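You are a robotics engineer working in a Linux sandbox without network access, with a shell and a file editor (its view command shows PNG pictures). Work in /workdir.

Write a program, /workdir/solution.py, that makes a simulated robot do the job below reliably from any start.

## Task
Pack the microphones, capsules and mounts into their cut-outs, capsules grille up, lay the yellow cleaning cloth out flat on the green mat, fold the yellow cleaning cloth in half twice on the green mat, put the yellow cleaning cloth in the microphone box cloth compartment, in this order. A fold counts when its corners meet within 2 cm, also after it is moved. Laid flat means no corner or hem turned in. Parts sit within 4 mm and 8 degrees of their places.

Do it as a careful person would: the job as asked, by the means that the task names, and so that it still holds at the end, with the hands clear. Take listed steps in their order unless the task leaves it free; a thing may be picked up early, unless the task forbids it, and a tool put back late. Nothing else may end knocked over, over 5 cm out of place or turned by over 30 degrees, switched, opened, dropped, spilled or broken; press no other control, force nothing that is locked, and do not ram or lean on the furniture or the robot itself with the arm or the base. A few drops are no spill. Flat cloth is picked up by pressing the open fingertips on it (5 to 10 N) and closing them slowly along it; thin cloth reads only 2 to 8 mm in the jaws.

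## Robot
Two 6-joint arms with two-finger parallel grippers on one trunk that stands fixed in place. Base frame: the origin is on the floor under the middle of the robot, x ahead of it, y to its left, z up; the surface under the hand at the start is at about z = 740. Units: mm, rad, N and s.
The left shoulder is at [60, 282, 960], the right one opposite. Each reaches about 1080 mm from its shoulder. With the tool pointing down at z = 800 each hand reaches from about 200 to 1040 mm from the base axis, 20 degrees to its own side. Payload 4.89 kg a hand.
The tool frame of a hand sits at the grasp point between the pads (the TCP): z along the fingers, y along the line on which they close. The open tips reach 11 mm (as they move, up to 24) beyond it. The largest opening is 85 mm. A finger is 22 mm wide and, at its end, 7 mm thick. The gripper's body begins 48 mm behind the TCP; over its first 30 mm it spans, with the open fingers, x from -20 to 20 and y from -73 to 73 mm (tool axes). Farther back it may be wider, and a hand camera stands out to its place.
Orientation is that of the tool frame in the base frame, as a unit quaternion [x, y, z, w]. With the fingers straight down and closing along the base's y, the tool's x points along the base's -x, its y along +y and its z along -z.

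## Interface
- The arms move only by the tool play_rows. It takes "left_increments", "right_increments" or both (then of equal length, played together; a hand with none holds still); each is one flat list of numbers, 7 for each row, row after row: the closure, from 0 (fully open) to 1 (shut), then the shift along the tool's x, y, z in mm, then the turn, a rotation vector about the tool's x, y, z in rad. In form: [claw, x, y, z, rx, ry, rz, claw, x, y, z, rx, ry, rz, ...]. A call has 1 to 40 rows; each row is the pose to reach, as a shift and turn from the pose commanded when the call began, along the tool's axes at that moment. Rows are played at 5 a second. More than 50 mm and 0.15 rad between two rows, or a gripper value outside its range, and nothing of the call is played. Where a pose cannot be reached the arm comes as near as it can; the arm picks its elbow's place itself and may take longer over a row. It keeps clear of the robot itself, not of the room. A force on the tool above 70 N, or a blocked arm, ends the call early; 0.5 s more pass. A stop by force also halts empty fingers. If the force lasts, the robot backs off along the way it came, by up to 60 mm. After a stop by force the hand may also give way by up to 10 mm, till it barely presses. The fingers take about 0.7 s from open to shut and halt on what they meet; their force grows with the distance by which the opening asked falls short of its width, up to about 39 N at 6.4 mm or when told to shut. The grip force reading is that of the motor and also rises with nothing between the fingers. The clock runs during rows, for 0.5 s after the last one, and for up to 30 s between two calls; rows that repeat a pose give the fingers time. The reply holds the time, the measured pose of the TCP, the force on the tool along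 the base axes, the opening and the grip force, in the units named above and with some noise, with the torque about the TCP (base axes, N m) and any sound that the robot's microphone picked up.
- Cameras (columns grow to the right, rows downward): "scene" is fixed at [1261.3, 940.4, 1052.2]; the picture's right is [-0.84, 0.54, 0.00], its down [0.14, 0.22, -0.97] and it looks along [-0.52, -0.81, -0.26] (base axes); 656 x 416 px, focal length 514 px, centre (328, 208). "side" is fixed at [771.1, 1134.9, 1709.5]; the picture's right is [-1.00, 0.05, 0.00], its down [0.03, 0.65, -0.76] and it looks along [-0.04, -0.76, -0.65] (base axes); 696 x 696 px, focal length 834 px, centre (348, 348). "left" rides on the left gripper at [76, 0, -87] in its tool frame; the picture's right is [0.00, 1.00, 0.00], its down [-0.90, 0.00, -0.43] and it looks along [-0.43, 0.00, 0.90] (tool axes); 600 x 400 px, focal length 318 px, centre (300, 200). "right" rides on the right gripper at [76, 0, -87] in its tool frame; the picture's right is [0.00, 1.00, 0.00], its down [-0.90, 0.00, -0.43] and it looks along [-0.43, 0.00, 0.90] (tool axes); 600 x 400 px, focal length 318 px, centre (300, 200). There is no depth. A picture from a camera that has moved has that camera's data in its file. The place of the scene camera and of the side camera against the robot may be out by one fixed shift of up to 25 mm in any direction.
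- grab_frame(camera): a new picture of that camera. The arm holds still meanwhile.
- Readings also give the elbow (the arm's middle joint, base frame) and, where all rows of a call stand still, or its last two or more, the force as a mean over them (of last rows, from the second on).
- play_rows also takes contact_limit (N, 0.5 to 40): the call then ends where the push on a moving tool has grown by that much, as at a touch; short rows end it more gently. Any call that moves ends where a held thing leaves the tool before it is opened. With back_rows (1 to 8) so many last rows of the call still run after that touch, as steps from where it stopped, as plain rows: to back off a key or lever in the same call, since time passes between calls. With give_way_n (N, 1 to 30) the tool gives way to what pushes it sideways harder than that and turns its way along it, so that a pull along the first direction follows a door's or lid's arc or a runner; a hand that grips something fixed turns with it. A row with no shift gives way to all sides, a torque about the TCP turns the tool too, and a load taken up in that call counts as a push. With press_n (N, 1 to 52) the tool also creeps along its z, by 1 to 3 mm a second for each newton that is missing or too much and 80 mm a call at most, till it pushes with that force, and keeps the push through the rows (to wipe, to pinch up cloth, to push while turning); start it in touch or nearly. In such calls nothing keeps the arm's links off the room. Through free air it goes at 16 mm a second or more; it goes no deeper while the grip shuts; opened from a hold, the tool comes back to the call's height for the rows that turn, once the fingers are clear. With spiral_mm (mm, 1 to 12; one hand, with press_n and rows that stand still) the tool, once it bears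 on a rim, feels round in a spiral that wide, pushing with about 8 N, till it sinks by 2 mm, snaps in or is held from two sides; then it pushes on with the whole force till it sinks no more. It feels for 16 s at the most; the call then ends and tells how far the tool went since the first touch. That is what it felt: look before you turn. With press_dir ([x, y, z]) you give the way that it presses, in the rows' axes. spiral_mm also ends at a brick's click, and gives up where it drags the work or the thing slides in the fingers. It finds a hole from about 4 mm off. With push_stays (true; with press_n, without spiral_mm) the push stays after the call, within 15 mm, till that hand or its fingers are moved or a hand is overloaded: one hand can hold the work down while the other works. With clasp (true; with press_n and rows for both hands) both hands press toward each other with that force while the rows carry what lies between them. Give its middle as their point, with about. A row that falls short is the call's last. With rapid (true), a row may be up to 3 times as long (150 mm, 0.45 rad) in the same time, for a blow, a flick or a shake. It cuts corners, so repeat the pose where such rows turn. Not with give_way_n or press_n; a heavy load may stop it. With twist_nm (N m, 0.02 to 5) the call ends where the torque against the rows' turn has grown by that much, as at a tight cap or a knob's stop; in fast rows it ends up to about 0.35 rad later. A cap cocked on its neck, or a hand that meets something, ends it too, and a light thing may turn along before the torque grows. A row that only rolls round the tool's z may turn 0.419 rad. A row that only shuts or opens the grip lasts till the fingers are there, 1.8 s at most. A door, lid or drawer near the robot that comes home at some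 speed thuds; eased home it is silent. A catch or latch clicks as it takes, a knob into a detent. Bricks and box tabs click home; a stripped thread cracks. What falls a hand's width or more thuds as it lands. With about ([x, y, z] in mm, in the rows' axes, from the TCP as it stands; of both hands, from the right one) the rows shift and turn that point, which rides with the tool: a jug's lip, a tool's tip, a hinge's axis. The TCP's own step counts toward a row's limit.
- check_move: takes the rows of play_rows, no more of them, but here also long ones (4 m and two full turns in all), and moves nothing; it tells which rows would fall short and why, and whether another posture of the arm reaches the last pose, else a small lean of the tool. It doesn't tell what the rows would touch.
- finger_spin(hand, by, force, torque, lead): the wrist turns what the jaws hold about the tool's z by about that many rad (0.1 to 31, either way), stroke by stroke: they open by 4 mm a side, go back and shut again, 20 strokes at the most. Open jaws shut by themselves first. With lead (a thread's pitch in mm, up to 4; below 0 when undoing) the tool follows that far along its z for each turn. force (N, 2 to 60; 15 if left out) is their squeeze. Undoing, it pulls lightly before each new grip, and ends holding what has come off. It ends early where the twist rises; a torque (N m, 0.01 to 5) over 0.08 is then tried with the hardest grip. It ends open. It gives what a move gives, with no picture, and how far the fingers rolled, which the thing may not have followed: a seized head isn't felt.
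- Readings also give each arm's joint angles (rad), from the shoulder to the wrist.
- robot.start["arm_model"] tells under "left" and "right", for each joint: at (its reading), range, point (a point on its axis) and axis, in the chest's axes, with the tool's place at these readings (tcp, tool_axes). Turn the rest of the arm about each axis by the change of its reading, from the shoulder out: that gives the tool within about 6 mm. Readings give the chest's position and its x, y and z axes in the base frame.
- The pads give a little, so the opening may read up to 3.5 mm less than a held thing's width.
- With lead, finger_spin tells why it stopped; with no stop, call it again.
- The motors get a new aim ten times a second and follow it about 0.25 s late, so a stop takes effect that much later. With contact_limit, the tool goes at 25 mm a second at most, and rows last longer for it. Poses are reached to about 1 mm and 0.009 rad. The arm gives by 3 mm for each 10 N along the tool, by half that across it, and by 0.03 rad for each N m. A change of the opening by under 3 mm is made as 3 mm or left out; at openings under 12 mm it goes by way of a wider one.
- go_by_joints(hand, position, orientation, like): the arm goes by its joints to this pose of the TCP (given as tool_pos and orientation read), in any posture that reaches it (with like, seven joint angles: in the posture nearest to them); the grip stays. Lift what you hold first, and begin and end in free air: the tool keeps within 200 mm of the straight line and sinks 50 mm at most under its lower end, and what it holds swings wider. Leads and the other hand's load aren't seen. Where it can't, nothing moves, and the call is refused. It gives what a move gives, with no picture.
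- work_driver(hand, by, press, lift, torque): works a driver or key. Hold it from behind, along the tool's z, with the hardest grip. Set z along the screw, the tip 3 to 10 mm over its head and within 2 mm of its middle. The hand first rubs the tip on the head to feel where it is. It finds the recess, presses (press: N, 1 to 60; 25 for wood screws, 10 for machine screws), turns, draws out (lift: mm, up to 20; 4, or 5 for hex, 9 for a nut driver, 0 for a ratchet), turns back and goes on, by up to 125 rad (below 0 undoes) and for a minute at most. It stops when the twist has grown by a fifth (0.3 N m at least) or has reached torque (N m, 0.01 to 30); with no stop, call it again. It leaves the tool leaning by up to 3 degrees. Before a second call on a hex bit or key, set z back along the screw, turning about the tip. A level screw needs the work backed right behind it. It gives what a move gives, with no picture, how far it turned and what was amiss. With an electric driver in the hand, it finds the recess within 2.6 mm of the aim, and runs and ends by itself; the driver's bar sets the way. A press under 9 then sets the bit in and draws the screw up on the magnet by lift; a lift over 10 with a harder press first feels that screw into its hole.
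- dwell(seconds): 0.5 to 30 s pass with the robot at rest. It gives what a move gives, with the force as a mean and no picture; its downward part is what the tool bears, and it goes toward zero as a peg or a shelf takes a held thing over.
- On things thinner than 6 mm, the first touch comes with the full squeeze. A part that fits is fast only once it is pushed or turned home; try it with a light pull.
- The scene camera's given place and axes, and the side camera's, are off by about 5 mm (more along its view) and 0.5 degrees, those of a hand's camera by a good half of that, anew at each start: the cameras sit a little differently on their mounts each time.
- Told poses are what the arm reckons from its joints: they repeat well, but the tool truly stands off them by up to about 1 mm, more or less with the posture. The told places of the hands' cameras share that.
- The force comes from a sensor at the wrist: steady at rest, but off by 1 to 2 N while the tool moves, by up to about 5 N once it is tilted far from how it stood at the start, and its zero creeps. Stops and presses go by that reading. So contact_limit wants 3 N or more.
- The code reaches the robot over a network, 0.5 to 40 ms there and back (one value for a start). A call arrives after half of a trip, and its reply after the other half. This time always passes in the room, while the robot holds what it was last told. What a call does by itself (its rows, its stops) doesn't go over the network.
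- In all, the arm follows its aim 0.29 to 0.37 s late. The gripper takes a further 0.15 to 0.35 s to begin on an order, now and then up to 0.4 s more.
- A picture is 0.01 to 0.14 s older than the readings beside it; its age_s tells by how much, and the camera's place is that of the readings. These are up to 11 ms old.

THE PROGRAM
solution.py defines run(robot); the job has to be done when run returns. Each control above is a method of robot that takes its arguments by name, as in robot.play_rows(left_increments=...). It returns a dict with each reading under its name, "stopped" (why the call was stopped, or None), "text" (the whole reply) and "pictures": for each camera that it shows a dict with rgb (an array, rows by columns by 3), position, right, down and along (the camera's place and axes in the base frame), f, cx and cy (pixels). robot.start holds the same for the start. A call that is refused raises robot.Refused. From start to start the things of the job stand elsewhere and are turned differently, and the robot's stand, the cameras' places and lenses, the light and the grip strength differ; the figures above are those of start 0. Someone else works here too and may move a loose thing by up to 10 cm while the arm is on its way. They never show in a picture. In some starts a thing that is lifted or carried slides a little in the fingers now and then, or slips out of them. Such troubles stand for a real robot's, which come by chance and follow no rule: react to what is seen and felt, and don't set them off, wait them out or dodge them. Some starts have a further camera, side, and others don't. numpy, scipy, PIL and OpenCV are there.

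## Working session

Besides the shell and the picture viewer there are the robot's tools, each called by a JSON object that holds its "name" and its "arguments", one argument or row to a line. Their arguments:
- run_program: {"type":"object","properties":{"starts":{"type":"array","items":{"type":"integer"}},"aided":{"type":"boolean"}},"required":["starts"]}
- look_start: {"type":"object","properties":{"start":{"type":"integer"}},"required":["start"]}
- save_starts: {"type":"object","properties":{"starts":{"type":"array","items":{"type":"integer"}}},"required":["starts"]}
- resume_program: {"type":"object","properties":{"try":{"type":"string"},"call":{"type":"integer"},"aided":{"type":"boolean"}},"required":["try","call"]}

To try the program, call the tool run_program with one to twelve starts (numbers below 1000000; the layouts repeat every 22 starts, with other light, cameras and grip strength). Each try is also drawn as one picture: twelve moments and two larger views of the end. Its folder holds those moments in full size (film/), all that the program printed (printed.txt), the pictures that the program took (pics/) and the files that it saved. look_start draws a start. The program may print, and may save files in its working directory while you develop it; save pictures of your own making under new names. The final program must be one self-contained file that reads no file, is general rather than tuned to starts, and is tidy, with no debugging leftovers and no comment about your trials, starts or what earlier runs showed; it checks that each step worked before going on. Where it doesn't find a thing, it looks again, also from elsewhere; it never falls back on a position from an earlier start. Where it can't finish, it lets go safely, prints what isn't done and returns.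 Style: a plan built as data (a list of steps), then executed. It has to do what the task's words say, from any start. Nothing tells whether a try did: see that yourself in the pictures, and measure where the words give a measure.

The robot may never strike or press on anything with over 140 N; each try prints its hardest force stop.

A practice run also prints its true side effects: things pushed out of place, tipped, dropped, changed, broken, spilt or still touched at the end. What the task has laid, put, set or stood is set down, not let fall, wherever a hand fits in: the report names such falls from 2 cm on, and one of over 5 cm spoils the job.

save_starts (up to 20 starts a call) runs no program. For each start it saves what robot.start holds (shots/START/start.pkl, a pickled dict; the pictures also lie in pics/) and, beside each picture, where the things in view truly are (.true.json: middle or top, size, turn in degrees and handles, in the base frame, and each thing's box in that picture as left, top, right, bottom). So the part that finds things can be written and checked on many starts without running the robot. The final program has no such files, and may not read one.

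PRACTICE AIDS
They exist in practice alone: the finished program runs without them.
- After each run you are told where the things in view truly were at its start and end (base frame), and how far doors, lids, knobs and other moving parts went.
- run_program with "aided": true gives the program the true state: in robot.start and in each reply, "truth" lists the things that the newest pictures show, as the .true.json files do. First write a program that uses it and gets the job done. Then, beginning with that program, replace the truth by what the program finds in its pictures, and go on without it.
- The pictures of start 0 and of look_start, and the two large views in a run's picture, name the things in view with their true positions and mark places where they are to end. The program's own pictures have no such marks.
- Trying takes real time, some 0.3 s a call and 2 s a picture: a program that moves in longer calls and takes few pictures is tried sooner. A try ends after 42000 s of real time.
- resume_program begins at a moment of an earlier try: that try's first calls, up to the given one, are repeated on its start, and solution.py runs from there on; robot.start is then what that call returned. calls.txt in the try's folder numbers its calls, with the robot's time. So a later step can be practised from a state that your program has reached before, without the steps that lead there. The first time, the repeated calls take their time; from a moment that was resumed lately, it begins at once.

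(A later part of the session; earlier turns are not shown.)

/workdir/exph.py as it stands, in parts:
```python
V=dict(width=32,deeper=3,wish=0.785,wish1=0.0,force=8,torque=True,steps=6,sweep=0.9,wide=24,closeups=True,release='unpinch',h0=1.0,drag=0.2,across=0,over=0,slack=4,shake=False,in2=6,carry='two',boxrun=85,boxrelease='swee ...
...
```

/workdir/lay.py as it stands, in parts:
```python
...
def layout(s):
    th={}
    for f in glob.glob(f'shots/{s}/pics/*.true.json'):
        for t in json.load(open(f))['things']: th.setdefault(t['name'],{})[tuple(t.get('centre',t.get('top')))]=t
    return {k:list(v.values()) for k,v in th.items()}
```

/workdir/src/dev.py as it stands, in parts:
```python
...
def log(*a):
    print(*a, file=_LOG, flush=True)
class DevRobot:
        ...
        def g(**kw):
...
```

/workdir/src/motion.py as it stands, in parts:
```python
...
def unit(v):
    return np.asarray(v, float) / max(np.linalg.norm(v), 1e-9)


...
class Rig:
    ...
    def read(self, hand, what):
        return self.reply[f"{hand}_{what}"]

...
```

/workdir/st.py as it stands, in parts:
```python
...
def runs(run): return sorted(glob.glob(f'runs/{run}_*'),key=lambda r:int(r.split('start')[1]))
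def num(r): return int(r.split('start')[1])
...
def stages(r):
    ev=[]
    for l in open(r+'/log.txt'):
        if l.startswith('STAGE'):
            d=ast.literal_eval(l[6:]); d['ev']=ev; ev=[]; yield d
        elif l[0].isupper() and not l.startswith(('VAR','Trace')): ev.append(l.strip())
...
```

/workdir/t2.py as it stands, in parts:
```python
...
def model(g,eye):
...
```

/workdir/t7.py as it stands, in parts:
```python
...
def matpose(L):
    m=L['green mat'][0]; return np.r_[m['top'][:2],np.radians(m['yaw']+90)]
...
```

```bash
cd /workdir; cat src/job.py exp14.py
```

```text
# ---------------------------------------------------------------- the job

GRIP_HEIGHT = {"microphone": 8.0, "capsule": 13.0, "mount": 15.5}     # fingertips over the part's underside
GRIP_WIDTH = {"microphone": 20.0, "capsule": 21.0, "mount": 12.0}
HOVER, CARRY = 78.0, 46.0                     # over the table: the open fingertips, a carried part
PROBES = [(0, 0), (1, 0), (-1, 0), (0, 1), (0, -1), (1, 1), (-1, -1), (1, -1), (-1, 1), (2, 0), (-2, 0), (0, 2), (0, -2)]


class Job:
    def __init__(self, robot):
        self.rig = Rig(robot)
        self.arms = self.rig.arms
        self.errors = {}
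        self.box = None
        self.packed = set()
        self.outline = box_outline()

    # ------------------------------------------------------------ looking

    def rest_pose(self, hand):
        arm = self.arms[hand]
        return at(arm.base + [340.0, -0.1 * arm.base[1], 0.0], TABLE + 300), tool_down(0.0), FULL_OPEN

    def go(self, hand, tip, axes, opening=FULL_OPEN):
        """Through free air to this pose, while the other hand goes to rest."""
        ways = {}
        for name, arm in self.arms.items():
            goal = (tip, axes, opening) if name == hand else self.rest_pose(name)
            if name != hand and np.linalg.norm(goal[0] - arm.tip) < 10:
                continue
            over = min(max(goal[0][2], arm.tip[2]), TABLE + 110)
            ways[name] = [(at(arm.tip, max(over, arm.tip[2])),), goal]
        self.must(self.rig.move(hold=2, **ways))
        self.arms[hand].sync(self.rig.reply)

    def must(self, stopped):
        if stopped:
            raise Halt(stopped)

    def picture(self, hand):
        picture = dict(self.rig.picture(hand), opening=self.arms[hand].opening)
        return remounted(picture, self.errors.get(hand, np.zeros(6)))

    def look(self, hand, target, height, yaw=None):
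        """A picture from so high over the table, with the target in the middle of the free view."""
        arm = self.arms[hand]
        bearing = arm.bearing(at(target, 0))
        views = []
        for lean, lower in itertools.product(np.arange(-0.3, 0.61, 0.03), (0, 40, 80, 120, 200)):
            axes = turn(np.cross(heading(bearing), UP) * lean) @ tool_down(bearing if yaw is None else yaw, -0.1)
            ray = axes @ unit([-0.215, 0.0, 1.0])
            tip = at(target, TABLE) + ray * max(height - lower, 200) / ray[2] - axes @ [76.0, 0.0, -87.0 - TIP]
            views.append((abs(lean) + lower / 250 + 9 * (not arm.reaches(tip, axes, 8.0)), tip, axes))
        _, tip, axes = min(views, key=lambda view: view[0])
        self.go(hand, tip, axes)
        return self.picture(hand)

    def scan(self):
        """Pictures of the table from high up near the robot, one after the other."""
        for hand, yaw, lean in [("left", -0.4, 0.15), ("right", 0.3, 0.15), ("left", 0.4, 0.15),
                                ("right", -0.4, 0.15), ("left", -1.2, -0.2), ("left", 1.2, -0.2)]:
            self.go(hand, at(self.arms[hand].base * [1, 0.55, 1] + [440.0, 0, 0], TABLE + 430), tool_down(yaw, lean))
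            yield self.picture(hand)

    def nearer_hand(self, point):
        return min(HANDS, key=lambda hand: np.linalg.norm((point[:2] - self.arms[hand].base[:2])) - 120 * (hand == "left"))

    def locate_box(self):
        for picture in self.scan():
            rough = find_box(picture, [650, 0], 600)
            if rough is None:
                continue
            near = self.look(self.nearer_hand(rough), rough, 400)
            rough = find_box(near, rough, 150)
            if rough is not None:
                self.box, share, _ = fit_outline([near], self.outline, rough, (8, 4, 2))
                log("box", self.box, share)
                if share > 0.6:
                    return near
        raise Halt("the box is not to be seen")

    def calibrate(self, hand):
        """Finds how the hand's camera truly sits, from views of the box with the hand turned and shifted."""
        arm = self.arms[hand]
        for _ in range(3):
            spot = placed(self.box, [0, -70, HOVER])
            ahead = heading(arm.bearing(spot))
            while arm.posture(spot, tool_down(0.0))[0] > arm.LONGEST - 25:
                spot = spot - 10 * ahead
            aside, pictures = 80 * np.cross(UP, ahead), []
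            for shift, yaw in [(0, -1.7), (aside + 60 * UP, 0), (0, 0), (60 * UP - aside, 0), (0, 1.7)]:
                self.go(hand, spot + shift, tool_down(angle_of(ahead) + yaw))
                pictures.append(self.picture(hand))
            box, share, error = fit_outline(pictures, self.outline, self.box, (14, 7, 3, 2), True)
            log("calib", hand, box[:2], np.degrees(box[2]).round(2), round(share, 2), error[:3], np.degrees(error[3:]).round(2).tolist())
            if share > 0.7:
                self.box, self.errors[hand] = box, error
                return
            self.locate_box()
        raise Halt("the views of the box do not agree")

    def track_box(self, picture):
        """Updates the box's pose; False if the picture does not show it where it was."""
        box, share, _ = fit_outline([picture], self.outline, self.box, (5, 3, 2))
        log("track", (box - self.box)[:2], np.degrees(box[2] - self.box[2]).round(2), round(share, 2))
        if share > 0.4:
            self.box = box
        return share > 0.4

    def inspect(self, attempt=0):
        """A picture of the whole box; each further attempt looks from elsewhere."""
        hand = min(self.errors, key=lambda name: np.linalg.norm(self.arms[name].base[:2] - self.box[:2]))
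        bearing = self.arms[hand].bearing(at(self.box, 0))
        yaw = bearing + wrap(self.box[2] - bearing, np.pi) + (0.0, 1.2, -1.2)[attempt % 3]
        picture = self.look(hand, self.box, 340 + 60 * (attempt % 2), yaw)
        if not self.track_box(picture):
            self.locate_box()
            picture = self.look(hand, self.box, 340, yaw)
            self.track_box(picture)
        return picture

    # ------------------------------------------------------------ packing

    def plan_grasp(self, part, goal, others):
        """Hand, tool yaw at the part, tool yaw at the goal, and lean."""
        if part.kind == "capsule":
            yaws = np.radians(np.arange(0, 360, 15))
            pairs = [(yaw, yaw + more) for yaw in yaws for more in (0.0, 0.5, -0.5, 1.0, -1.0)]
        else:
            pairs = [(part.pose[2] + first, goal[2] + second) for first in (0, np.pi) for second in (0, np.pi)]
        best, least = None, np.inf
        for hand, arm in self.arms.items():
            tips = at(part.pose, TABLE + 16), at(goal, TABLE + 16)
            for yaws in pairs:
                for lean in sorted(np.arange(-0.5, 0.51, 0.05), key=abs):
                    if all(arm.reaches(tip + UP * rise, tool_down(yaw, lean), 6.0)
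                           for tip, yaw in zip(tips, yaws) for rise in (0, 60)):
                        rolls = [arm.posture(tip, tool_down(yaw, lean))[1] for tip, yaw in zip(tips, yaws)]
                        cost = (6 * abs(lean) + 0.5 * abs(rolls[1] - rolls[0]) + 0.1 * np.abs(rolls).sum()
                                + 0.8 * (hand not in self.errors) + 0.1 * (hand == "right")
                                + 0.5 * max(0.0, 8.0 - self.finger_room(part, yaws[0], others)))
                        if cost < least:
                            best, least = (hand, *yaws, lean), cost
                        break
        if best is None:
            raise Halt(f"the {part.kind} is out of reach")
        return best

    def finger_room(self, part, yaw, others):
        """The gap that is left beside the fingers when they touch the part."""
        width = GRIP_WIDTH[part.kind] / 2 + 7.0
        corners = placed(np.r_[part.pose[:2], yaw], [(x, y, 0) for x in (-11, 0, 11) for y in (-width, width)])
        gaps = [clearance(corners, other.pose, np.divide(SIZES[other.kind][:2], 2)).min() for other in others]
        if part.level + GRIP_HEIGHT[part.kind] < RIM + 2:
            x, y, _ = within(self.box, corners).T
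            walls = abs(clearance(corners, self.box, np.add(INNER_HALF, 3))) - 3
            gaps += [walls.min(), np.where(abs(x) < INNER_HALF[0], abs(y - DIVIDER) - 3, np.inf).min()]
        return min(gaps, default=np.inf)

    def cut_out(self, kind, index):
        x, y, yaw = CUT_OUTS[kind][index]
        return np.r_[placed(self.box, [x, y, 0])[:2], self.box[2] + yaw]

    def seated(self, picture, kind, index):
        """Whether the picture shows the part's top just where it is when the part sits in this cut-out."""
        goal = self.cut_out(kind, index)
        pose, share, _ = fit_outline([picture], top_outline(kind, FLOOR), goal, (4, 3, 2))
        marks = {"microphone": [(x, 0) for x in range(-40, 41, 10)], "mount": [(0, 0), (2, 0), (-2, 0)],
                 "capsule": [9.6 * heading(angle)[:2] for angle in np.arange(12) * np.pi / 6]}[kind]
        top = placed(pose, [[(*mark, FLOOR + SIZES[kind][2]) for mark in marks]])
        foam = placed(self.box, [[(x, -103.5, FOAM) for x in range(-100, 101, 10)]])
        red = picture["rgb"][..., 0].astype(np.float32)
        pixels = project(picture, foam)
        glow = np.median(sample(red, project(picture, top))) / np.median(sample(red, pixels)[in_sight(picture, pixels)])
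        log("seated?", kind, index, (pose - goal)[:2], round(share, 2), round(glow, 2))
        return np.linalg.norm((pose - goal)[:2]) < 2.5 and share > 0.55 and glow > 1.2

    def pack(self, kind, index):
        for attempt in range(8):
            parts = find_parts(self.inspect(attempt), self.box)
            goal = self.cut_out(kind, index)
            packed = [self.cut_out(kind, other) for name, other in self.packed if name == kind]
            loose = [part for part in parts if part.kind == kind
                     and all(np.linalg.norm(part.pose[:2] - pose[:2]) > 8 for pose in packed)]
            if not loose:
                continue
            part = min(loose, key=lambda part: np.linalg.norm(part.pose[:2] - goal[:2]))
            if self.transfer(part, index, [other for other in parts if other is not part]):
                self.packed.add((kind, index))
                return
        raise Halt(f"the {kind} did not go into its cut-out")

    def transfer(self, part, index, others):
        """One try at bringing the part into its cut-out; tells whether it sits there."""
        kind, rig = part.kind, self.rig
        for _ in range(3):
            hand, yaw, last_yaw, lean = self.plan_grasp(part, self.cut_out(kind, index), others)
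            if hand not in self.errors:
                self.calibrate(hand)
            arm, planned = self.arms[hand], part
            self.go(hand, at(part.pose, TABLE + HOVER + part.level - FLOOR), tool_down(yaw, lean))
            picture = self.picture(hand)
            if not self.track_box(picture):
                return False
            if np.linalg.norm(part.pose[:2] - self.cut_out(kind, index)[:2]) < 6 and self.seated(picture, kind, index):
                return True
            near = [seen for seen in find_parts(picture, self.box)
                    if seen.kind == kind and np.linalg.norm(seen.pose[:2] - part.pose[:2]) < 15]
            if not near:
                return False
            part = near[0]
            twist = 0.0 if kind == "capsule" else wrap(part.pose[2] - planned.pose[2], np.pi)
            if abs(twist) < 0.15:
                break
        last_yaw -= self.box[2]
        grip = GRIP_HEIGHT[kind] + 11 * abs(np.sin(lean))
        spare = np.clip(2 * self.finger_room(part, yaw + twist, others) - 4, 6, 16)
        tip, axes = at(part.pose, TABLE + part.level + grip), tool_down(yaw + twist, lean)
        log("grasp", kind, hand, np.degrees([yaw, twist, lean]), spare, within(self.box, tip))
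        self.must(rig.move(step=8, hold=1, **{hand: [(at(tip, TABLE + part.level + 40), axes, GRIP_WIDTH[kind] + spare)]}))
        arm.sync(rig.reply)
        stopped = rig.move(hold=1, options={"contact_limit": 5}, **{hand: [(tip, axes)]})
        if not stopped:
            rig.move(**{hand: [(None, None, 0.0)]})
            arm.sync(rig.reply)
        if stopped or abs(rig.read(hand, "opening") - GRIP_WIDTH[kind]) > 4:
            self.let_go(hand, GRIP_WIDTH[kind] + spare)
            return False
        ahead = heading(yaw + twist) @ at(arm.tip - at(part.pose, 0), 0)
        grip = arm.tip[2] - TABLE - part.level
        goal = at(self.cut_out(kind, index), TABLE + CARRY + grip)
        last_axes = tool_down(last_yaw + self.box[2], lean)
        stopped = rig.move(step=22, hold=2, **{hand: [(at(arm.tip, goal[2]),), (goal, last_axes)]})
        if rig.read(hand, "opening") < GRIP_WIDTH[kind] - 5:
            log("lost it")
            self.let_go(hand, 30.0)
            return False
        if not stopped and self.track_box(self.picture(hand)):
            goal = at(self.cut_out(kind, index), TABLE + FLOOR + grip) + ahead * heading(last_yaw + self.box[2])
            if self.insert(hand, goal, tool_down(last_yaw + self.box[2], lean), max(0.0, FOAM - FLOOR + 0.5 - GRIP_HEIGHT[kind])):
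                self.let_go(hand, GRIP_WIDTH[kind] + 9)
                self.go(hand, at(goal, TABLE + HOVER), arm.axes)
                picture = self.picture(hand)
                return self.track_box(picture) and self.seated(picture, kind, index)
        log("put back")
        self.must(rig.move(step=22, **{hand: [(at(arm.tip, TABLE + CARRY + grip),), (at(tip, TABLE + CARRY + grip), axes)]}))
        rig.move(step=3, options={"contact_limit": 4}, **{hand: [(tip,)]})
        self.let_go(hand, GRIP_WIDTH[kind] + spare)
        return False

    def insert(self, hand, tip, axes, shy):
        """Lowers the held part into its cut-out, feeling round for it; tells whether it went in."""
        arm, depth = self.arms[hand], FOAM - FLOOR
        if self.rig.move(step=10, hold=2, options={"contact_limit": 5}, **{hand: [(tip + UP * (depth + 4), axes)]}):
            log("early touch", arm.tip - tip)
        else:
            arm.sync(self.rig.reply)
        for x, y in PROBES:
            goal = tip + 0.9 * (x * unit(at(axes[:, 0], 0)) + y * axes[:, 1])
            if x or y:
                self.rig.move(hold=1, **{hand: [(arm.tip + UP * 2.5,), (at(goal, arm.tip[2] + 2.5), axes)]})
            self.rig.move(step=1.2, options={"contact_limit": 3.5},
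                          **{hand: [(at(goal, arm.tip[2] - 0.5), axes), (goal + UP * shy,)]})
            log("probe", x, y, np.array(self.rig.read(hand, "tool_pos")) + TIP * axes[:, 2] - tip, self.rig.read(hand, "ft_torque"))
            if arm.tip[2] - tip[2] < depth - 3.5:
                return True
        return False

    def let_go(self, hand, opening):
        arm = self.arms[hand]
        self.rig.move(**{hand: [(None, None, opening)]})
        self.rig.move(step=15, **{hand: [(at(arm.tip, max(arm.tip[2], TABLE + 55)),)]})
STARTS={532.7:0,620.8:1,571.5:2,705.3:3,514.4:4,532.4:5,729.7:6,623.9:7,548.2:8,607.4:9,575.7:10,631.0:11,632.1:12,564.6:13,614.0:14,542.8:15,628.9:16,604.0:17,590.1:18,580.9:19,672.7:20,629.4:21}
ORDER=[0,1,2,3,7,9,11,14,15,17,19,20]
def main(robot):
    s=STARTS.get(robot.start['left_tool_pos'][0],0); k=ORDER.index(s) if s in ORDER else s%12
    V.update(wish=[0,0.785][k%2],shake=k//2%2==1,width=[32,40,36][k//4],carry=['two','one'][k%3==1],torque=False); log('VAR',V)
    job=Job3(robot); job.locate_box(); job.calibrate(job.nearer_hand(job.box)); home=job.box.copy()
    for kind in ('microphone','mount','capsule'):
        for i in (1,0): job.pack(kind,i)
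    if 'left' not in job.errors: job.calibrate('left')
    job.locate_mat(); job.shift_box(job.parking(),15)
    o=flatten(job,8)
    if area_of(o)<0.94*292**2: return print('not flat')
    ok=folds(job,o); c=truth(job)[0]; print(ok,np.linalg.norm(c[:,None]-c,axis=2).max().round())
    job.shift_box(home,4)
```

```bash
cd /workdir; python3 - <<'E'
import re
for s,ks in ((0,(6,7,8)),(2,(5,8)),(9,(4,)),(14,(3,))):
    L=open(f'runs/018_start{s}/log.txt').read().split('\nSTAGE')
    for k in ks:
        print('==',s,k)
        for l in L[k].split('\n')[1:]:
            if ' pic ' in l: continue
            l=re.sub(r'\[(-?\d+)\.\d, (-?\d+)\.\d, (\d{3,})\.\d\]',r'[\1,\2,\3]',l); print(l[:200].replace(', ',','))
E
```

```text
== 0 6
SPREAD -1 [([-171.0,-215.0],0.01,0),([125.0,-198.0],0.88,0)]
  #230 t=451.8 n=27 l [610,248,766] F[0.1,-0.6,0.1] o32.5 g0.1 r [790,89,765] F[-0.2,-0.2,0.2] o31.2 g0.0
  #231 t=454.9 n=12 l [626,249,765] F[-2.5,-0.3,9.1] o0.8 g39.6 r [790,105,764] F[0.0,-1.8,7.1] o2.0 g39.3
  #232 t=456.1 n=3 l [626,249,773] F[0.4,0.4,-0.1] o0.8 g38.5 r [789,104,770] F[-0.2,0.6,0.1] o2.0 g39.1
PINCH 0 1 {'left': (0.8,38.5,0),'right': (2.0,39.1,0)}
  #233 t=457.3 n=3 l [626,249,864] F[-0.5,-0.4,0.5] o0.8 g39.1 r [789,104,861] F[-0.1,0.3,-0.2] o2.0 g38.3
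  #234 t=459.9 n=13 l [861,257,1050] F[-0.4,-0.4,-0.4] o0.0 g31.8 r [776,119,1051] F[0.4,-0.2,-0.1] o2.0 g38.7 stopped in row 11 (left hand): the held thing left the tool; the commanded pose is no
LOST stopped in row 11 (left hand): the held thing left the tool; the commanded pose is now the measured one [0.0,2.0]
  #235 t=461.3 n=1 l [861,257,1050] F[-0.5,-0.2,0.3] o36.0 g0.0
  #236 t=465.4 n=13 l [400,377,1064] F[0.2,-0.6,-0.1] o85.2 g0.2
  #237 t=470.3 n=21 r [652,254,771] F[0.2,-0.4,0.4] o2.0 g39.1
  #238 t=471.7 n=1 r [652,254,771] F[0.4,-0.4,0.4] o36.0 g0.1
  #239 t=472.7 n=2 r [652,253,841] F[0.4,0.0,-0.6] o36.0 g0.2
  #240 t=478.0 n=19 l [747,207,1186] F[0.1,-0.7,0.3] o85.2 g0.0 r [400,-377,1063] F[0.1,0.5,0.3] o85.2 g0.1
== 0 7
SPREAD 1 [([148.0,-89.0],0.76,0),([104.0,-230.0],0.36,22)]
  #242 t=483.3 n=18 l [849,109,767] F[1.4,-0.6,0.6] o32.5 g0.3 r [766,73,766] F[-2.4,0.2,0.3] o32.5 g0.1
  #243 t=486.4 n=12 l [838,111,767] F[19.9,9.0,5.4] o1.2 g38.8 r [764,87,765] F[-18.2,-11.6,8.5] o2.8 g5.7
  #244 t=487.6 n=3 l [837,111,774] F[19.5,10.7,-1.0] o1.2 g38.8 r [764,88,773] F[-20.2,-9.9,0.5] o2.5 g4.9
PINCH 0 1 {'left': (1.2,38.8,18),'right': (2.5,4.9,0)}
  #245 t=488.8 n=3 l [836,111,864] F[24.8,14.0,-1.3] o1.2 g39.0 r [764,90,862] F[-25.7,-14.0,-0.1] o2.5 g4.7
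  #246 t=491.2 n=11 l [738,288,1073] F[3.1,1.4,-0.1] o1.2 g38.4 r [681,225,1068] F[-5.2,-1.5,0.1] o2.5 g5.2
LOST the left hand fell short [1.2,2.5]
  #247 t=492.6 n=1 r [681,223,1067] F[-0.2,0.3,0.1] o36.5 g0.1
  #248 t=497.5 n=17 r [397,-378,1064] F[-0.2,0.6,0.2] o85.2 g0.0
  #249 t=502.9 n=24 l [655,263,773] F[-0.8,-0.8,0.4] o1.2 g38.9
  #250 t=504.4 n=1 l [655,262,773] F[-0.5,-0.6,0.3] o36.5 g0.0
  #251 t=505.4 n=2 l [654,262,842] F[-0.2,-0.1,-0.6] o36.5 g0.1
  #252 t=508.2 n=11 l [745,207,1186] F[-0.2,-0.4,0.5] o85.2 g0.1
== 0 8
SPREAD -1 [([-99.0,-216.0],0.84,0),([162.0,-226.0],0.34,0)]
  #254 t=514.4 n=24 l [656,213,767] F[0.1,-0.2,0.6] o31.5 g0.1 r [775,39,765] F[-0.5,0.6,2.2] o31.5 g0.4
  #255 t=517.5 n=12 l [670,219,766] F[-2.4,-0.8,7.5] o2.0 g38.7 r [769,52,766] F[0.6,-1.7,7.6] o1.5 g2.6
  #256 t=519.5 n=3 l [670,219,774] F[0.1,-0.6,0.5] o2.0 g39.1 r [767,53,773] F[-0.6,0.4,-0.3] o1.2 g1.5
PINCH 0 1 {'left': (2.0,39.1,0),'right': (1.2,1.5,9)}
  #257 t=520.7 n=3 l [670,220,864] F[-0.1,-0.6,-0.2] o2.0 g38.9 r [767,54,863] F[-0.7,0.2,-0.8] o1.2 g1.9
  #258 t=523.4 n=13 l [866,242,1057] F[-1.5,0.5,0.1] o2.0 g39.4 r [767,125,1057] F[-0.7,-0.3,0.2] o0.8 g0.0 stopped in row 11 (right hand): the held thing left the tool; the commanded pose is now 
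LOST stopped in row 11 (right hand): the held thing left the tool; the commanded pose is now the measured one [2.0,0.8]
  #259 t=524.6 n=1 r [767,125,1057] F[-0.9,-0.2,-0.3] o36.0 g0.0
  #260 t=528.8 n=17 r [400,-378,1063] F[-0.5,0.6,0.2] o84.8 g0.0
  #261 t=534.0 n=23 l [653,258,771] F[-0.2,-0.8,1.3] o2.0 g39.2
  #262 t=535.2 n=1 l [653,258,771] F[0.0,-1.0,0.9] o36.0 g0.0
  #263 t=536.2 n=2 l [653,258,841] F[-0.3,-0.1,-0.1] o36.0 g0.0
  #264 t=539.7 n=14 l [746,207,1185] F[-0.3,-0.9,-0.2] o85.2 g0.1
== 2 5
SPREAD 1 [([120.0,76.0],0.11,0),([104.0,-215.0],0.0,0)]
  #189 t=420.6 n=21 l [947,322,765] F[-0.2,-0.7,-0.1] o31.6 g0.1 r [771,164,765] F[0.3,0.0,1.0] o32.0 g0.1
  #190 t=423.7 n=12 l [932,323,763] F[2.7,0.1,7.9] o2.0 g21.1 r [773,178,765] F[-0.3,-1.7,8.5] o2.0 g3.1
  #191 t=425.0 n=3 l [931,323,770] F[0.6,-0.4,-0.9] o2.0 g20.7 r [772,179,772] F[0.1,-0.4,-0.2] o1.6 g2.8
PINCH 0 1 {'left': (2.0,20.7,0),'right': (1.6,2.8,3)}
  #192 t=426.3 n=3 l [931,323,860] F[0.1,-0.7,-1.0] o2.0 g21.0 r [771,178,863] F[-0.4,-0.1,-0.1] o1.6 g2.3
  #193 t=429.0 n=10 l [797,443,1087] F[0.2,-0.8,-0.4] o2.0 g20.5 r [656,307,1090] F[0.1,-1.0,-0.3] o1.2 g2.2
  #194 t=432.1 n=15 l [833,479,1086] F[0.3,-0.9,-0.3] o2.0 g20.6 stopped in row 13 (right hand): the held thing left the tool; the commanded pose is now the measured one
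WIDTH 233 True [2.0,0.4]
  #196 t=436.7 n=19 l [832,479,1086] F[0.5,-0.7,-0.7] o2.0 g20.4 r [656,306,1089] F[-0.1,-0.7,0.3] o0.4 g0.0
SHAKE None
  #198 t=443.2 n=29 l [953,352,766] F[0.1,0.0,0.3] o2.0 g20.6 r [784,186,769] F[-0.2,0.0,0.4] o0.4 g0.0
  #199 t=446.9 n=15 l [979,352,759] F[-1.6,-0.5,3.4] o54.9 g1.3 r [784,159,762] F[-0.5,2.2,4.0] o54.3 g0.5
UNPINCH None
  #200 t=449.1 n=4 l [979,352,827] F[0.2,-0.6,-1.2] o57.2 g0.0 r [784,158,829] F[0.1,0.0,0.3] o57.2 g0.1
  #201 t=453.9 n=20 l [775,352,1183] F[0.3,-0.5,-0.4] o83.2 g0.1 r [400,-378,1061] F[-0.1,0.0,0.5] o83.2 g0.1
  #203 t=456.6 n=9 l [779,467,1218] F[0.6,-1.2,-0.4] o83.2 g0.0
== 2 8
SPREAD -1 [([-130.0,-241.0],0.0,0),([103.0,-188.0],0.75,0)]
  #231 t=536.9 n=28 l [621,281,766] F[0.2,0.0,-0.2] o32.0 g0.1 r [784,180,766] F[-0.3,-0.1,1.6] o32.0 g0.0
  #232 t=540.0 n=12 l [637,284,764] F[-2.1,-1.6,8.0] o1.6 g1.6 r [783,195,766] F[0.4,-2.4,8.1] o2.9 g2.2
  #233 t=542.0 n=3 l [636,285,772] F[-0.3,-0.9,-1.2] o1.2 g1.2 r [781,195,773] F[-0.2,0.3,0.1] o2.0 g20.8
PINCH 0 1 {'left': (1.2,1.2,0),'right': (2.0,20.8,8)}
  #234 t=543.3 n=3 l [637,284,862] F[-0.2,-0.8,-0.9] o1.2 g1.5 r [781,195,863] F[-0.2,-0.4,-0.2] o2.0 g20.4
  #235 t=546.8 n=14 l [880,298,1085] F[0.5,-0.5,-0.8] o0.4 g0.1 r [771,186,1087] F[0.5,-0.7,0.7] o2.0 g20.5
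  #236 t=552.7 n=25 l [944,368,1085] F[-0.4,-0.6,-0.4] o0.4 g0.0
WIDTH 242 False [0.4,2.0]
  #238 t=557.2 n=19 l [944,368,1085] F[0.0,-1.1,-0.6] o0.4 g0.1 r [771,186,1087] F[0.5,-1.2,0.5] o2.0 g20.8
SHAKE None
  #240 t=562.4 n=22 l [804,506,767] F[0.3,-0.9,0.4] o0.4 g0.1 r [633,331,769] F[0.6,-0.7,2.3] o2.0 g20.7
  #241 t=566.1 n=15 l [804,533,758] F[-0.1,-3.9,4.3] o55.2 g0.7 r [606,333,763] F[1.2,-0.8,3.6] o54.9 g1.1
UNPINCH None
  #242 t=568.3 n=4 l [803,534,826] F[0.0,-0.5,-1.5] o54.3 g0.0 r [606,333,831] F[0.2,-0.3,0.1] o57.2 g0.1
  #243 t=573.4 n=22 l [775,350,1183] F[0.2,-0.5,-0.7] o83.6 g0.1 r [398,-376,1064] F[0.4,0.3,0.0] o84.0 g0.0
  #245 t=576.2 n=9 l [695,238,1210] F[0.1,-0.1,-0.6] o83.6 g0.0
== 9 4
SPREAD 1 [([99.0,46.0],0.85,45),([75.0,-120.0],0.13,45)]
  #175 t=353.3 n=22 l [914,308,765] F[-0.5,-0.3,1.0] o40.0 g0.0 r [795,240,767] F[0.9,0.0,2.2] o39.6 g0.7
  #176 t=357.3 n=12 l [895,295,764] F[-11.2,-5.1,11.9] o2.8 g11.5 r [782,251,768] F[9.7,1.1,7.8] o4.4 g10.9
  #177 t=358.6 n=3 l [896,296,770] F[-5.3,-1.9,0.8] o2.3 g8.9 r [781,251,774] F[6.2,0.3,-0.2] o3.2 g6.2
PINCH 0 1 {'left': (2.3,8.9,0),'right': (3.2,6.2,19)}
  #178 t=359.8 n=3 l [896,296,861] F[-4.5,-1.6,0.2] o2.1 g8.8 r [781,251,863] F[5.8,0.3,-0.5] o2.8 g5.1
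  #179 t=362.5 n=10 l [747,375,1092] F[-7.0,-3.4,1.0] o2.3 g8.8 r [642,304,1095] F[7.8,2.6,-0.6] o2.8 g5.2
  #180 t=363.9 n=32 l [753,380,1092] F[-0.5,-1.0,0.3] o2.1 g8.8 stopped in row 4 (left hand): the force on the tool changed by as much as was asked; the commanded pose now lies on the row's line,as
WIDTH 120 True [2.1,0.0]
  #182 t=370.4 n=29 l [881,246,768] F[-1.1,-0.4,1.2] o2.1 g8.6 r [773,178,769] F[0.9,0.3,-0.2] o0.0 g29.1
LOST None [2.1,0.0]
  #183 t=371.9 n=1 l [881,246,768] F[-1.2,-0.3,0.9] o36.1 g0.0 r [773,178,769] F[0.9,0.1,-0.2] o36.1 g0.1
  #184 t=373.0 n=2 l [881,247,838] F[-0.4,-0.8,0.2] o36.1 g0.1 r [773,177,838] F[0.6,0.1,-0.4] o36.1 g0.1
  #185 t=377.5 n=19 l [749,386,1186] F[-0.3,-1.0,0.9] o85.1 g0.1 r [399,-377,1063] F[0.1,0.6,-0.6] o85.1 g0.1
== 14 3
SPREAD 1 [([82.0,-14.0],0.49,45),([89.0,-215.0],0.08,-45)]
  #163 t=316.0 n=20 l [866,194,765] F[2.2,4.6,1.8] o39.7 g0.1 r [769,106,764] F[-2.6,-5.0,2.9] o40.3 g0.0
  #164 t=319.1 n=12 l [864,189,766] F[29.2,32.2,10.8] o1.9 g13.9 r [790,114,779] F[-28.9,-34.3,1.5] o2.5 g35.5
  #165 t=320.4 n=3 l [863,189,774] F[30.6,34.6,0.0] o1.9 g14.2 r [791,114,790] F[-31.0,-34.8,-1.1] o2.5 g35.7
PINCH 0 1 {'left': (1.9,14.2,0),'right': (2.5,35.7,9)}
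  #166 t=321.8 n=3 l [862,190,863] F[42.8,50.3,-1.3] o1.9 g14.2 r [803,120,896] F[-43.0,-51.7,1.0] o2.5 g34.9
  #167 t=322.9 n=1 r [802,120,889] F[-8.9,-9.5,-4.4] o35.3 g0.0 stopped in row 1 (right hand): the force on the tool passed its limit at 80 N (the readings are from after the stop) (hand on the othe
  #168 t=327.3 n=18 r [406,-376,1085] F[0.0,-0.1,0.4] o85.2 g0.1
  #169 t=333.5 n=27 l [657,259,772] F[0.1,-0.6,1.2] o1.9 g15.3
  #170 t=335.0 n=1 l [657,259,771] F[-0.1,-0.9,0.2] o36.0 g0.1
  #171 t=336.1 n=2 l [657,259,841] F[-0.9,-0.7,0.1] o36.0 g0.1
  #172 t=339.1 n=11 l [747,208,1186] F[-0.7,-0.8,-0.1] o85.2 g0.2 r [399,-377,1064] F[0.6,-0.2,0.9] o85.2 g0.0
```

```bash
cd /workdir; python3 - <<'E'
import re,glob,ast
from collections import defaultdict
for r in sorted(glob.glob('runs/018_*')):
    L=open(r+'/log.txt').read().split('\n'); V=[l for l in L if l.startswith('VAR')]
    w=re.search(r"'width': (\d+)",V[0]).group(1); out=[]
    for i,l in enumerate(L):
        if l.startswith('PINCH'):
            a=re.findall(r'([lr]) \[.*?o([\d.]+) g([\d.]+)',L[i-2]); b=re.findall(r'([lr]) \[.*?o([\d.]+) g([\d.]+)',L[i-1])
            lay=l.split()[2]
            for x,y in zip(a,b):
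                out.append((x[0]+lay,x[1],float(x[2]),y[1],float(y[2])))
    print(r[-7:],w,len(out),'low:',[o for o in out if o[2]<10 or o[4]<10])
E
cat runs/030_start1/calls.txt | tail -22 | cut -c1-250
```

```text
_start0 32 16 low: [('l1', '2.0', 7.1, '2.0', 7.2), ('r1', '2.8', 5.7, '2.5', 4.9), ('r1', '1.5', 2.6, '1.2', 1.5)]
_start1 32 10 low: [('r1', '3.8', 4.3, '1.6', 33.6)]
start11 40 23 low: [('l1', '6.9', 8.7, '3.2', 38.8), ('r1', '4.8', 11.1, '3.9', 8.7), ('r1', '4.4', 4.9, '2.1', 39.4), ('r1', '3.2', 9.5, '2.8', 8.5), ('r1', '2.8', 8.1, '2.8', 8.5), ('l1', '2.1', 5.9, '2.1', 6.2)]
start14 40 15 low: [('l1', '8.4', 6.1, '1.9', 27.8), ('l1', '1.9', 6.5, '1.9', 6.0), ('r1', '6.8', 4.3, '3.7', 37.1), ('l1', '2.5', 4.3, '2.5', 3.7), ('r1', '2.5', 5.7, '2.5', 4.9)]
start15 36 18 low: [('r1', '7.0', 4.2, '2.3', 26.9), ('l1', '3.1', 3.2, '2.0', 27.0), ('r1', '5.5', 3.8, '2.0', 27.3), ('r1', '2.0', 5.8, '2.0', 6.6), ('l1', '2.0', 8.9, '2.0', 8.4), ('r1', '5.9', 3.8, '2.3', 27.3), ('r1', '2.0', 6.1, '2.0', 6.0)]
start17 36 15 low: [('r1', '3.7', 10.0, '2.8', 6.2), ('l1', '5.6', 1.2, '1.9', 38.8), ('r1', '5.6', 3.9, '1.6', 38.6)]
start19 36 22 low: [('l1', '5.3', 6.8, '1.9', 28.6), ('l1', '1.9', 2.3, '1.7', 28.2), ('l1', '8.9', 5.3, '1.7', 19.0), ('r1', '2.9', 5.4, '1.9', 3.0), ('l1', '0.0', 0.8, '0.0', 0.2), ('l1', '2.9', 4.0, '1.7', 28.6), ('r1', '4.3', 4.2, '1.9', 28.8), ('r2', '5.5', 3.4, '1.7', 28.4)]
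_start2 32 16 low: [('l1', '2.3', 8.0, '2.3', 7.7), ('l1', '2.0', 3.7, '2.0', 3.8), ('r1', '2.3', 7.0, '2.3', 5.7), ('r1', '4.0', 4.2, '1.6', 20.5), ('l1', '4.0', 3.0, '2.0', 21.0), ('r1', '2.0', 3.1, '1.6', 2.8), ('l1', '2.0', 7.8, '2.0', 7.3), ('l1', '3.2', 3.5, '0.0', 17.6), ('r1', '4.0', 2.8, '2.0', 20.9), ('l1', '1.6', 1.6, '1.2', 1.2), ('r1', '2.9', 2.2, '2.0', 20.8)]
start20 36 17 low: [('r1', '7.2', 4.6, '1.6', 32.4), ('r1', '2.4', 7.7, '2.0', 5.1), ('r1', '2.4', 8.8, '2.4', 9.0), ('r1', '2.4', 5.1, '2.4', 5.0), ('r2', '4.0', 4.7, '2.4', 43.2), ('l4', '4.8', 8.7, '4.0', 4.1), ('r4', '3.6', 13.1, '2.8', 9.3)]
_start3 32 16 low: [('l1', '3.1', 7.8, '3.1', 7.0), ('r1', '2.4', 10.6, '1.9', 9.5), ('l1', '4.1', 5.2, '1.9', 30.7), ('r1', '6.5', 7.6, '1.7', 31.2), ('r4', '4.1', 8.9, '3.1', 6.4)]
_start7 40 0 low: []
_start9 40 14 low: [('l1', '3.7', 2.8, '2.1', 35.6), ('r1', '2.8', 7.3, '2.1', 30.9), ('r1', '4.8', 10.4, '3.7', 5.9), ('l1', '2.8', 11.5, '2.3', 8.9), ('r1', '4.4', 10.9, '3.2', 6.2), ('l1', '2.3', 5.2, '2.1', 5.1), ('r1', '3.7', 10.2, '2.8', 8.0), ('l1', '3.2', 6.0, '3.2', 6.5), ('r1', '2.3', 7.0, '2.3', 6.0)]
173 342.6 s play_rows
174 342.6 s grab_frame
175 344.1 s play_rows
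176 344.1 s grab_frame
177 349.0 s play_rows
178 350.7 s play_rows
179 352.1 s play_rows
180 352.1 s grab_frame
181 353.9 s play_rows
182 353.9 s grab_frame
183 355.5 s play_rows
184 355.5 s grab_frame
185 357.6 s play_rows
186 357.6 s grab_frame
187 360.0 s play_rows
188 360.0 s grab_frame
189 366.1 s play_rows
190 366.1 s grab_frame
191 367.4 s play_rows
192 367.4 s grab_frame
193 368.9 s play_rows
194 368.9 s grab_frame
```

```bash
cd /workdir
cat > t21.py <<'E'
from st import *
for r in runs(sys.argv[1]):
    s=num(r); S=list(stages(r)); m=matpose(layout(s%22))
    for k,d in enumerate(S):
        if d['name']=='look' and d['open']>=0.92:
            Q=np.array(d['quad']); T=np.array(d['true']); L=np.linalg.norm(Q-np.roll(Q,-1,0),axis=1)
            i=[np.linalg.norm(T[:,:2]-q,axis=1).argmin() for q in Q]; T=T[i]
            inward=[(T[j,:2]-Q[j])@unit(Q.mean(0)-Q[j]) for j in range(4)]
            print(f"{s}/{k} op{d['open']} A{d['area']} L{L.round().astype(int).tolist()} gap{np.round(d['gaps']).astype(int).tolist()} in{np.round(inward).astype(int).tolist()} z{T[:,2].astype(int).tolist()} TL{np.linalg.norm(T-np.roll(T,-1,0),axis=1).round().astype(int).tolist()}")
        if d['name']=='fold1': print('   fold1',d['true'],d['quad'],d['area'])
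E
python3 t21.py 018 | sed 's/, /,/g;s/\.0\([],]\)/\1/g'
```

```text
0/2 op0.96 A1.007 L[299,294,283,299] gap[5,1,8,11] in[3,1,7,10] z[1,1,1,1] TL[295,289,275,288]
0/3 op0.97 A1.004 L[297,269,300,310] gap[12,7,6,6] in[11,40,5,6] z[2,1,1,1] TL[278,229,295,291]
0/4 op0.94 A0.979 L[261,297,308,299] gap[11,6,6,11] in[35,5,5,10] z[1,1,1,3] TL[229,296,289,279]
0/5 op0.98 A1.029 L[299,297,292,298] gap[8,3,2,3] in[8,4,0,1] z[1,1,1,3] TL[292,295,292,290]
1/3 op0.98 A1.017 L[289,292,299,299] gap[6,0,2,6] in[6,0,6,5] z[2,1,4,1] TL[280,291,292,293]
   fold1 [[128,-56,15],[-160,-53,8],[-169,-56,1],[126,-57,7]] [[-168,-200],[132,-201],[135,-53],[-169,-49]] 0.53
2/3 op0.96 A1.005 L[291,298,297,293] gap[5,13,25,7] in[6,17,43,7] z[16,10,1,1] TL[271,264,257,285]
2/4 op0.97 A1.014 L[295,297,293,296] gap[9,12,6,1] in[13,10,6,2] z[11,1,1,5] TL[280,289,286,284]
3/3 op0.95 A0.993 L[295,287,285,299] gap[7,2,1,3] in[8,3,0,4] z[4,3,1,1] TL[289,285,280,291]
3/4 op0.96 A0.999 L[293,298,288,291] gap[9,4,11,1] in[8,3,10,3] z[1,1,1,4] TL[289,289,280,280]
3/5 op0.97 A1.022 L[295,302,294,294] gap[8,4,8,4] in[7,6,5,5] z[2,3,1,4] TL[291,289,287,285]
   fold1 [[125,-51,8],[-164,-53,2],[-167,-55,1],[121,-53,1]] [[-171,-200],[133,-199],[130,-48],[-168,-48]] 0.532
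11/5 op0.93 A0.971 L[280,281,303,299] gap[8,21,7,11] in[10,34,6,12] z[7,1,1,16] TL[238,268,290,284]
11/6 op0.92 A0.96 L[284,298,299,289] gap[50,8,3,1] in[64,8,8,1] z[1,1,16,3] TL[242,288,289,249]
11/7 op0.99 A1.038 L[298,302,301,294] gap[23,4,6,2] in[31,6,4,0] z[23,4,3,4] TL[276,294,295,274]
11/8 op0.93 A0.977 L[304,304,270,290] gap[13,5,4,30] in[15,8,3,30] z[10,7,4,10] TL[287,293,258,254]
   fold1 [[-189,-97,1],[-133,-112,1],[118,-55,1],[98,-52,12]] [[-169,-221],[127,-197],[121,-43],[-190,-87]] 0.515
15/4 op0.93 A0.972 L[288,288,297,282] gap[17,10,5,3] in[14,8,5,3] z[2,1,1,1] TL[275,286,285,267]
15/5 op0.93 A0.962 L[291,289,293,292] gap[11,40,29,3] in[11,75,55,3] z[8,2,1,1] TL[233,205,250,281]
15/7 op0.96 A0.993 L[285,300,297,290] gap[30,7,4,2] in[61,6,4,2] z[1,1,2,3] TL[250,295,290,242]
17/4 op0.93 A0.966 L[304,275,274,304] gap[4,13,10,8] in[5,15,15,6] z[8,1,14,1] TL[282,248,277,294]
19/3 op0.93 A0.974 L[286,293,283,296] gap[3,4,20,8] in[2,2,35,20] z[2,1,1,1] TL[285,275,235,284]
19/4 op0.94 A0.996 L[292,304,302,270] gap[5,15,9,4] in[27,14,11,4] z[1,1,1,4] TL[279,284,291,236]
19/6 op0.92 A0.969 L[258,298,303,298] gap[4,2,8,6] in[4,19,10,9] z[1,1,4,8] TL[233,286,292,289]
19/8 op0.99 A1.024 L[300,298,289,297] gap[5,2,6,6] in[4,4,5,6] z[1,5,3,1] TL[294,285,292,285]
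   fold1 [[-162,-52,5],[-159,-55,3],[130,-52,7],[129,-52,8]] [[-171,-200],[134,-197],[134,-46],[-164,-51]] 0.53
20/2 op0.92 A0.965 L[276,284,299,293] gap[6,17,2,3] in[5,44,2,3] z[1,1,1,2] TL[249,246,293,291]
20/3 op0.95 A0.989 L[281,299,294,292] gap[15,5,2,3] in[44,4,1,3] z[1,1,3,1] TL[242,293,288,273]
20/4 op0.96 A0.997 L[280,284,304,303] gap[8,4,3,7] in[9,4,3,7] z[1,1,2,1] TL[266,287,293,292]
20/5 op0.93 A0.98 L[268,292,306,291] gap[-1,3,11,6] in[-1,23,10,6] z[1,1,1,1] TL[240,289,287,288]
20/6 op0.97 A1.019 L[294,300,291,295] gap[1,7,8,4] in[-1,7,8,4] z[1,1,1,2] TL[290,287,287,290]
   fold1 [[129,-53,1],[124,-50,1],[-167,-53,3],[-163,-55,1]] [[-172,-198],[129,-197],[128,-46],[-174,-48]] 0.529
```

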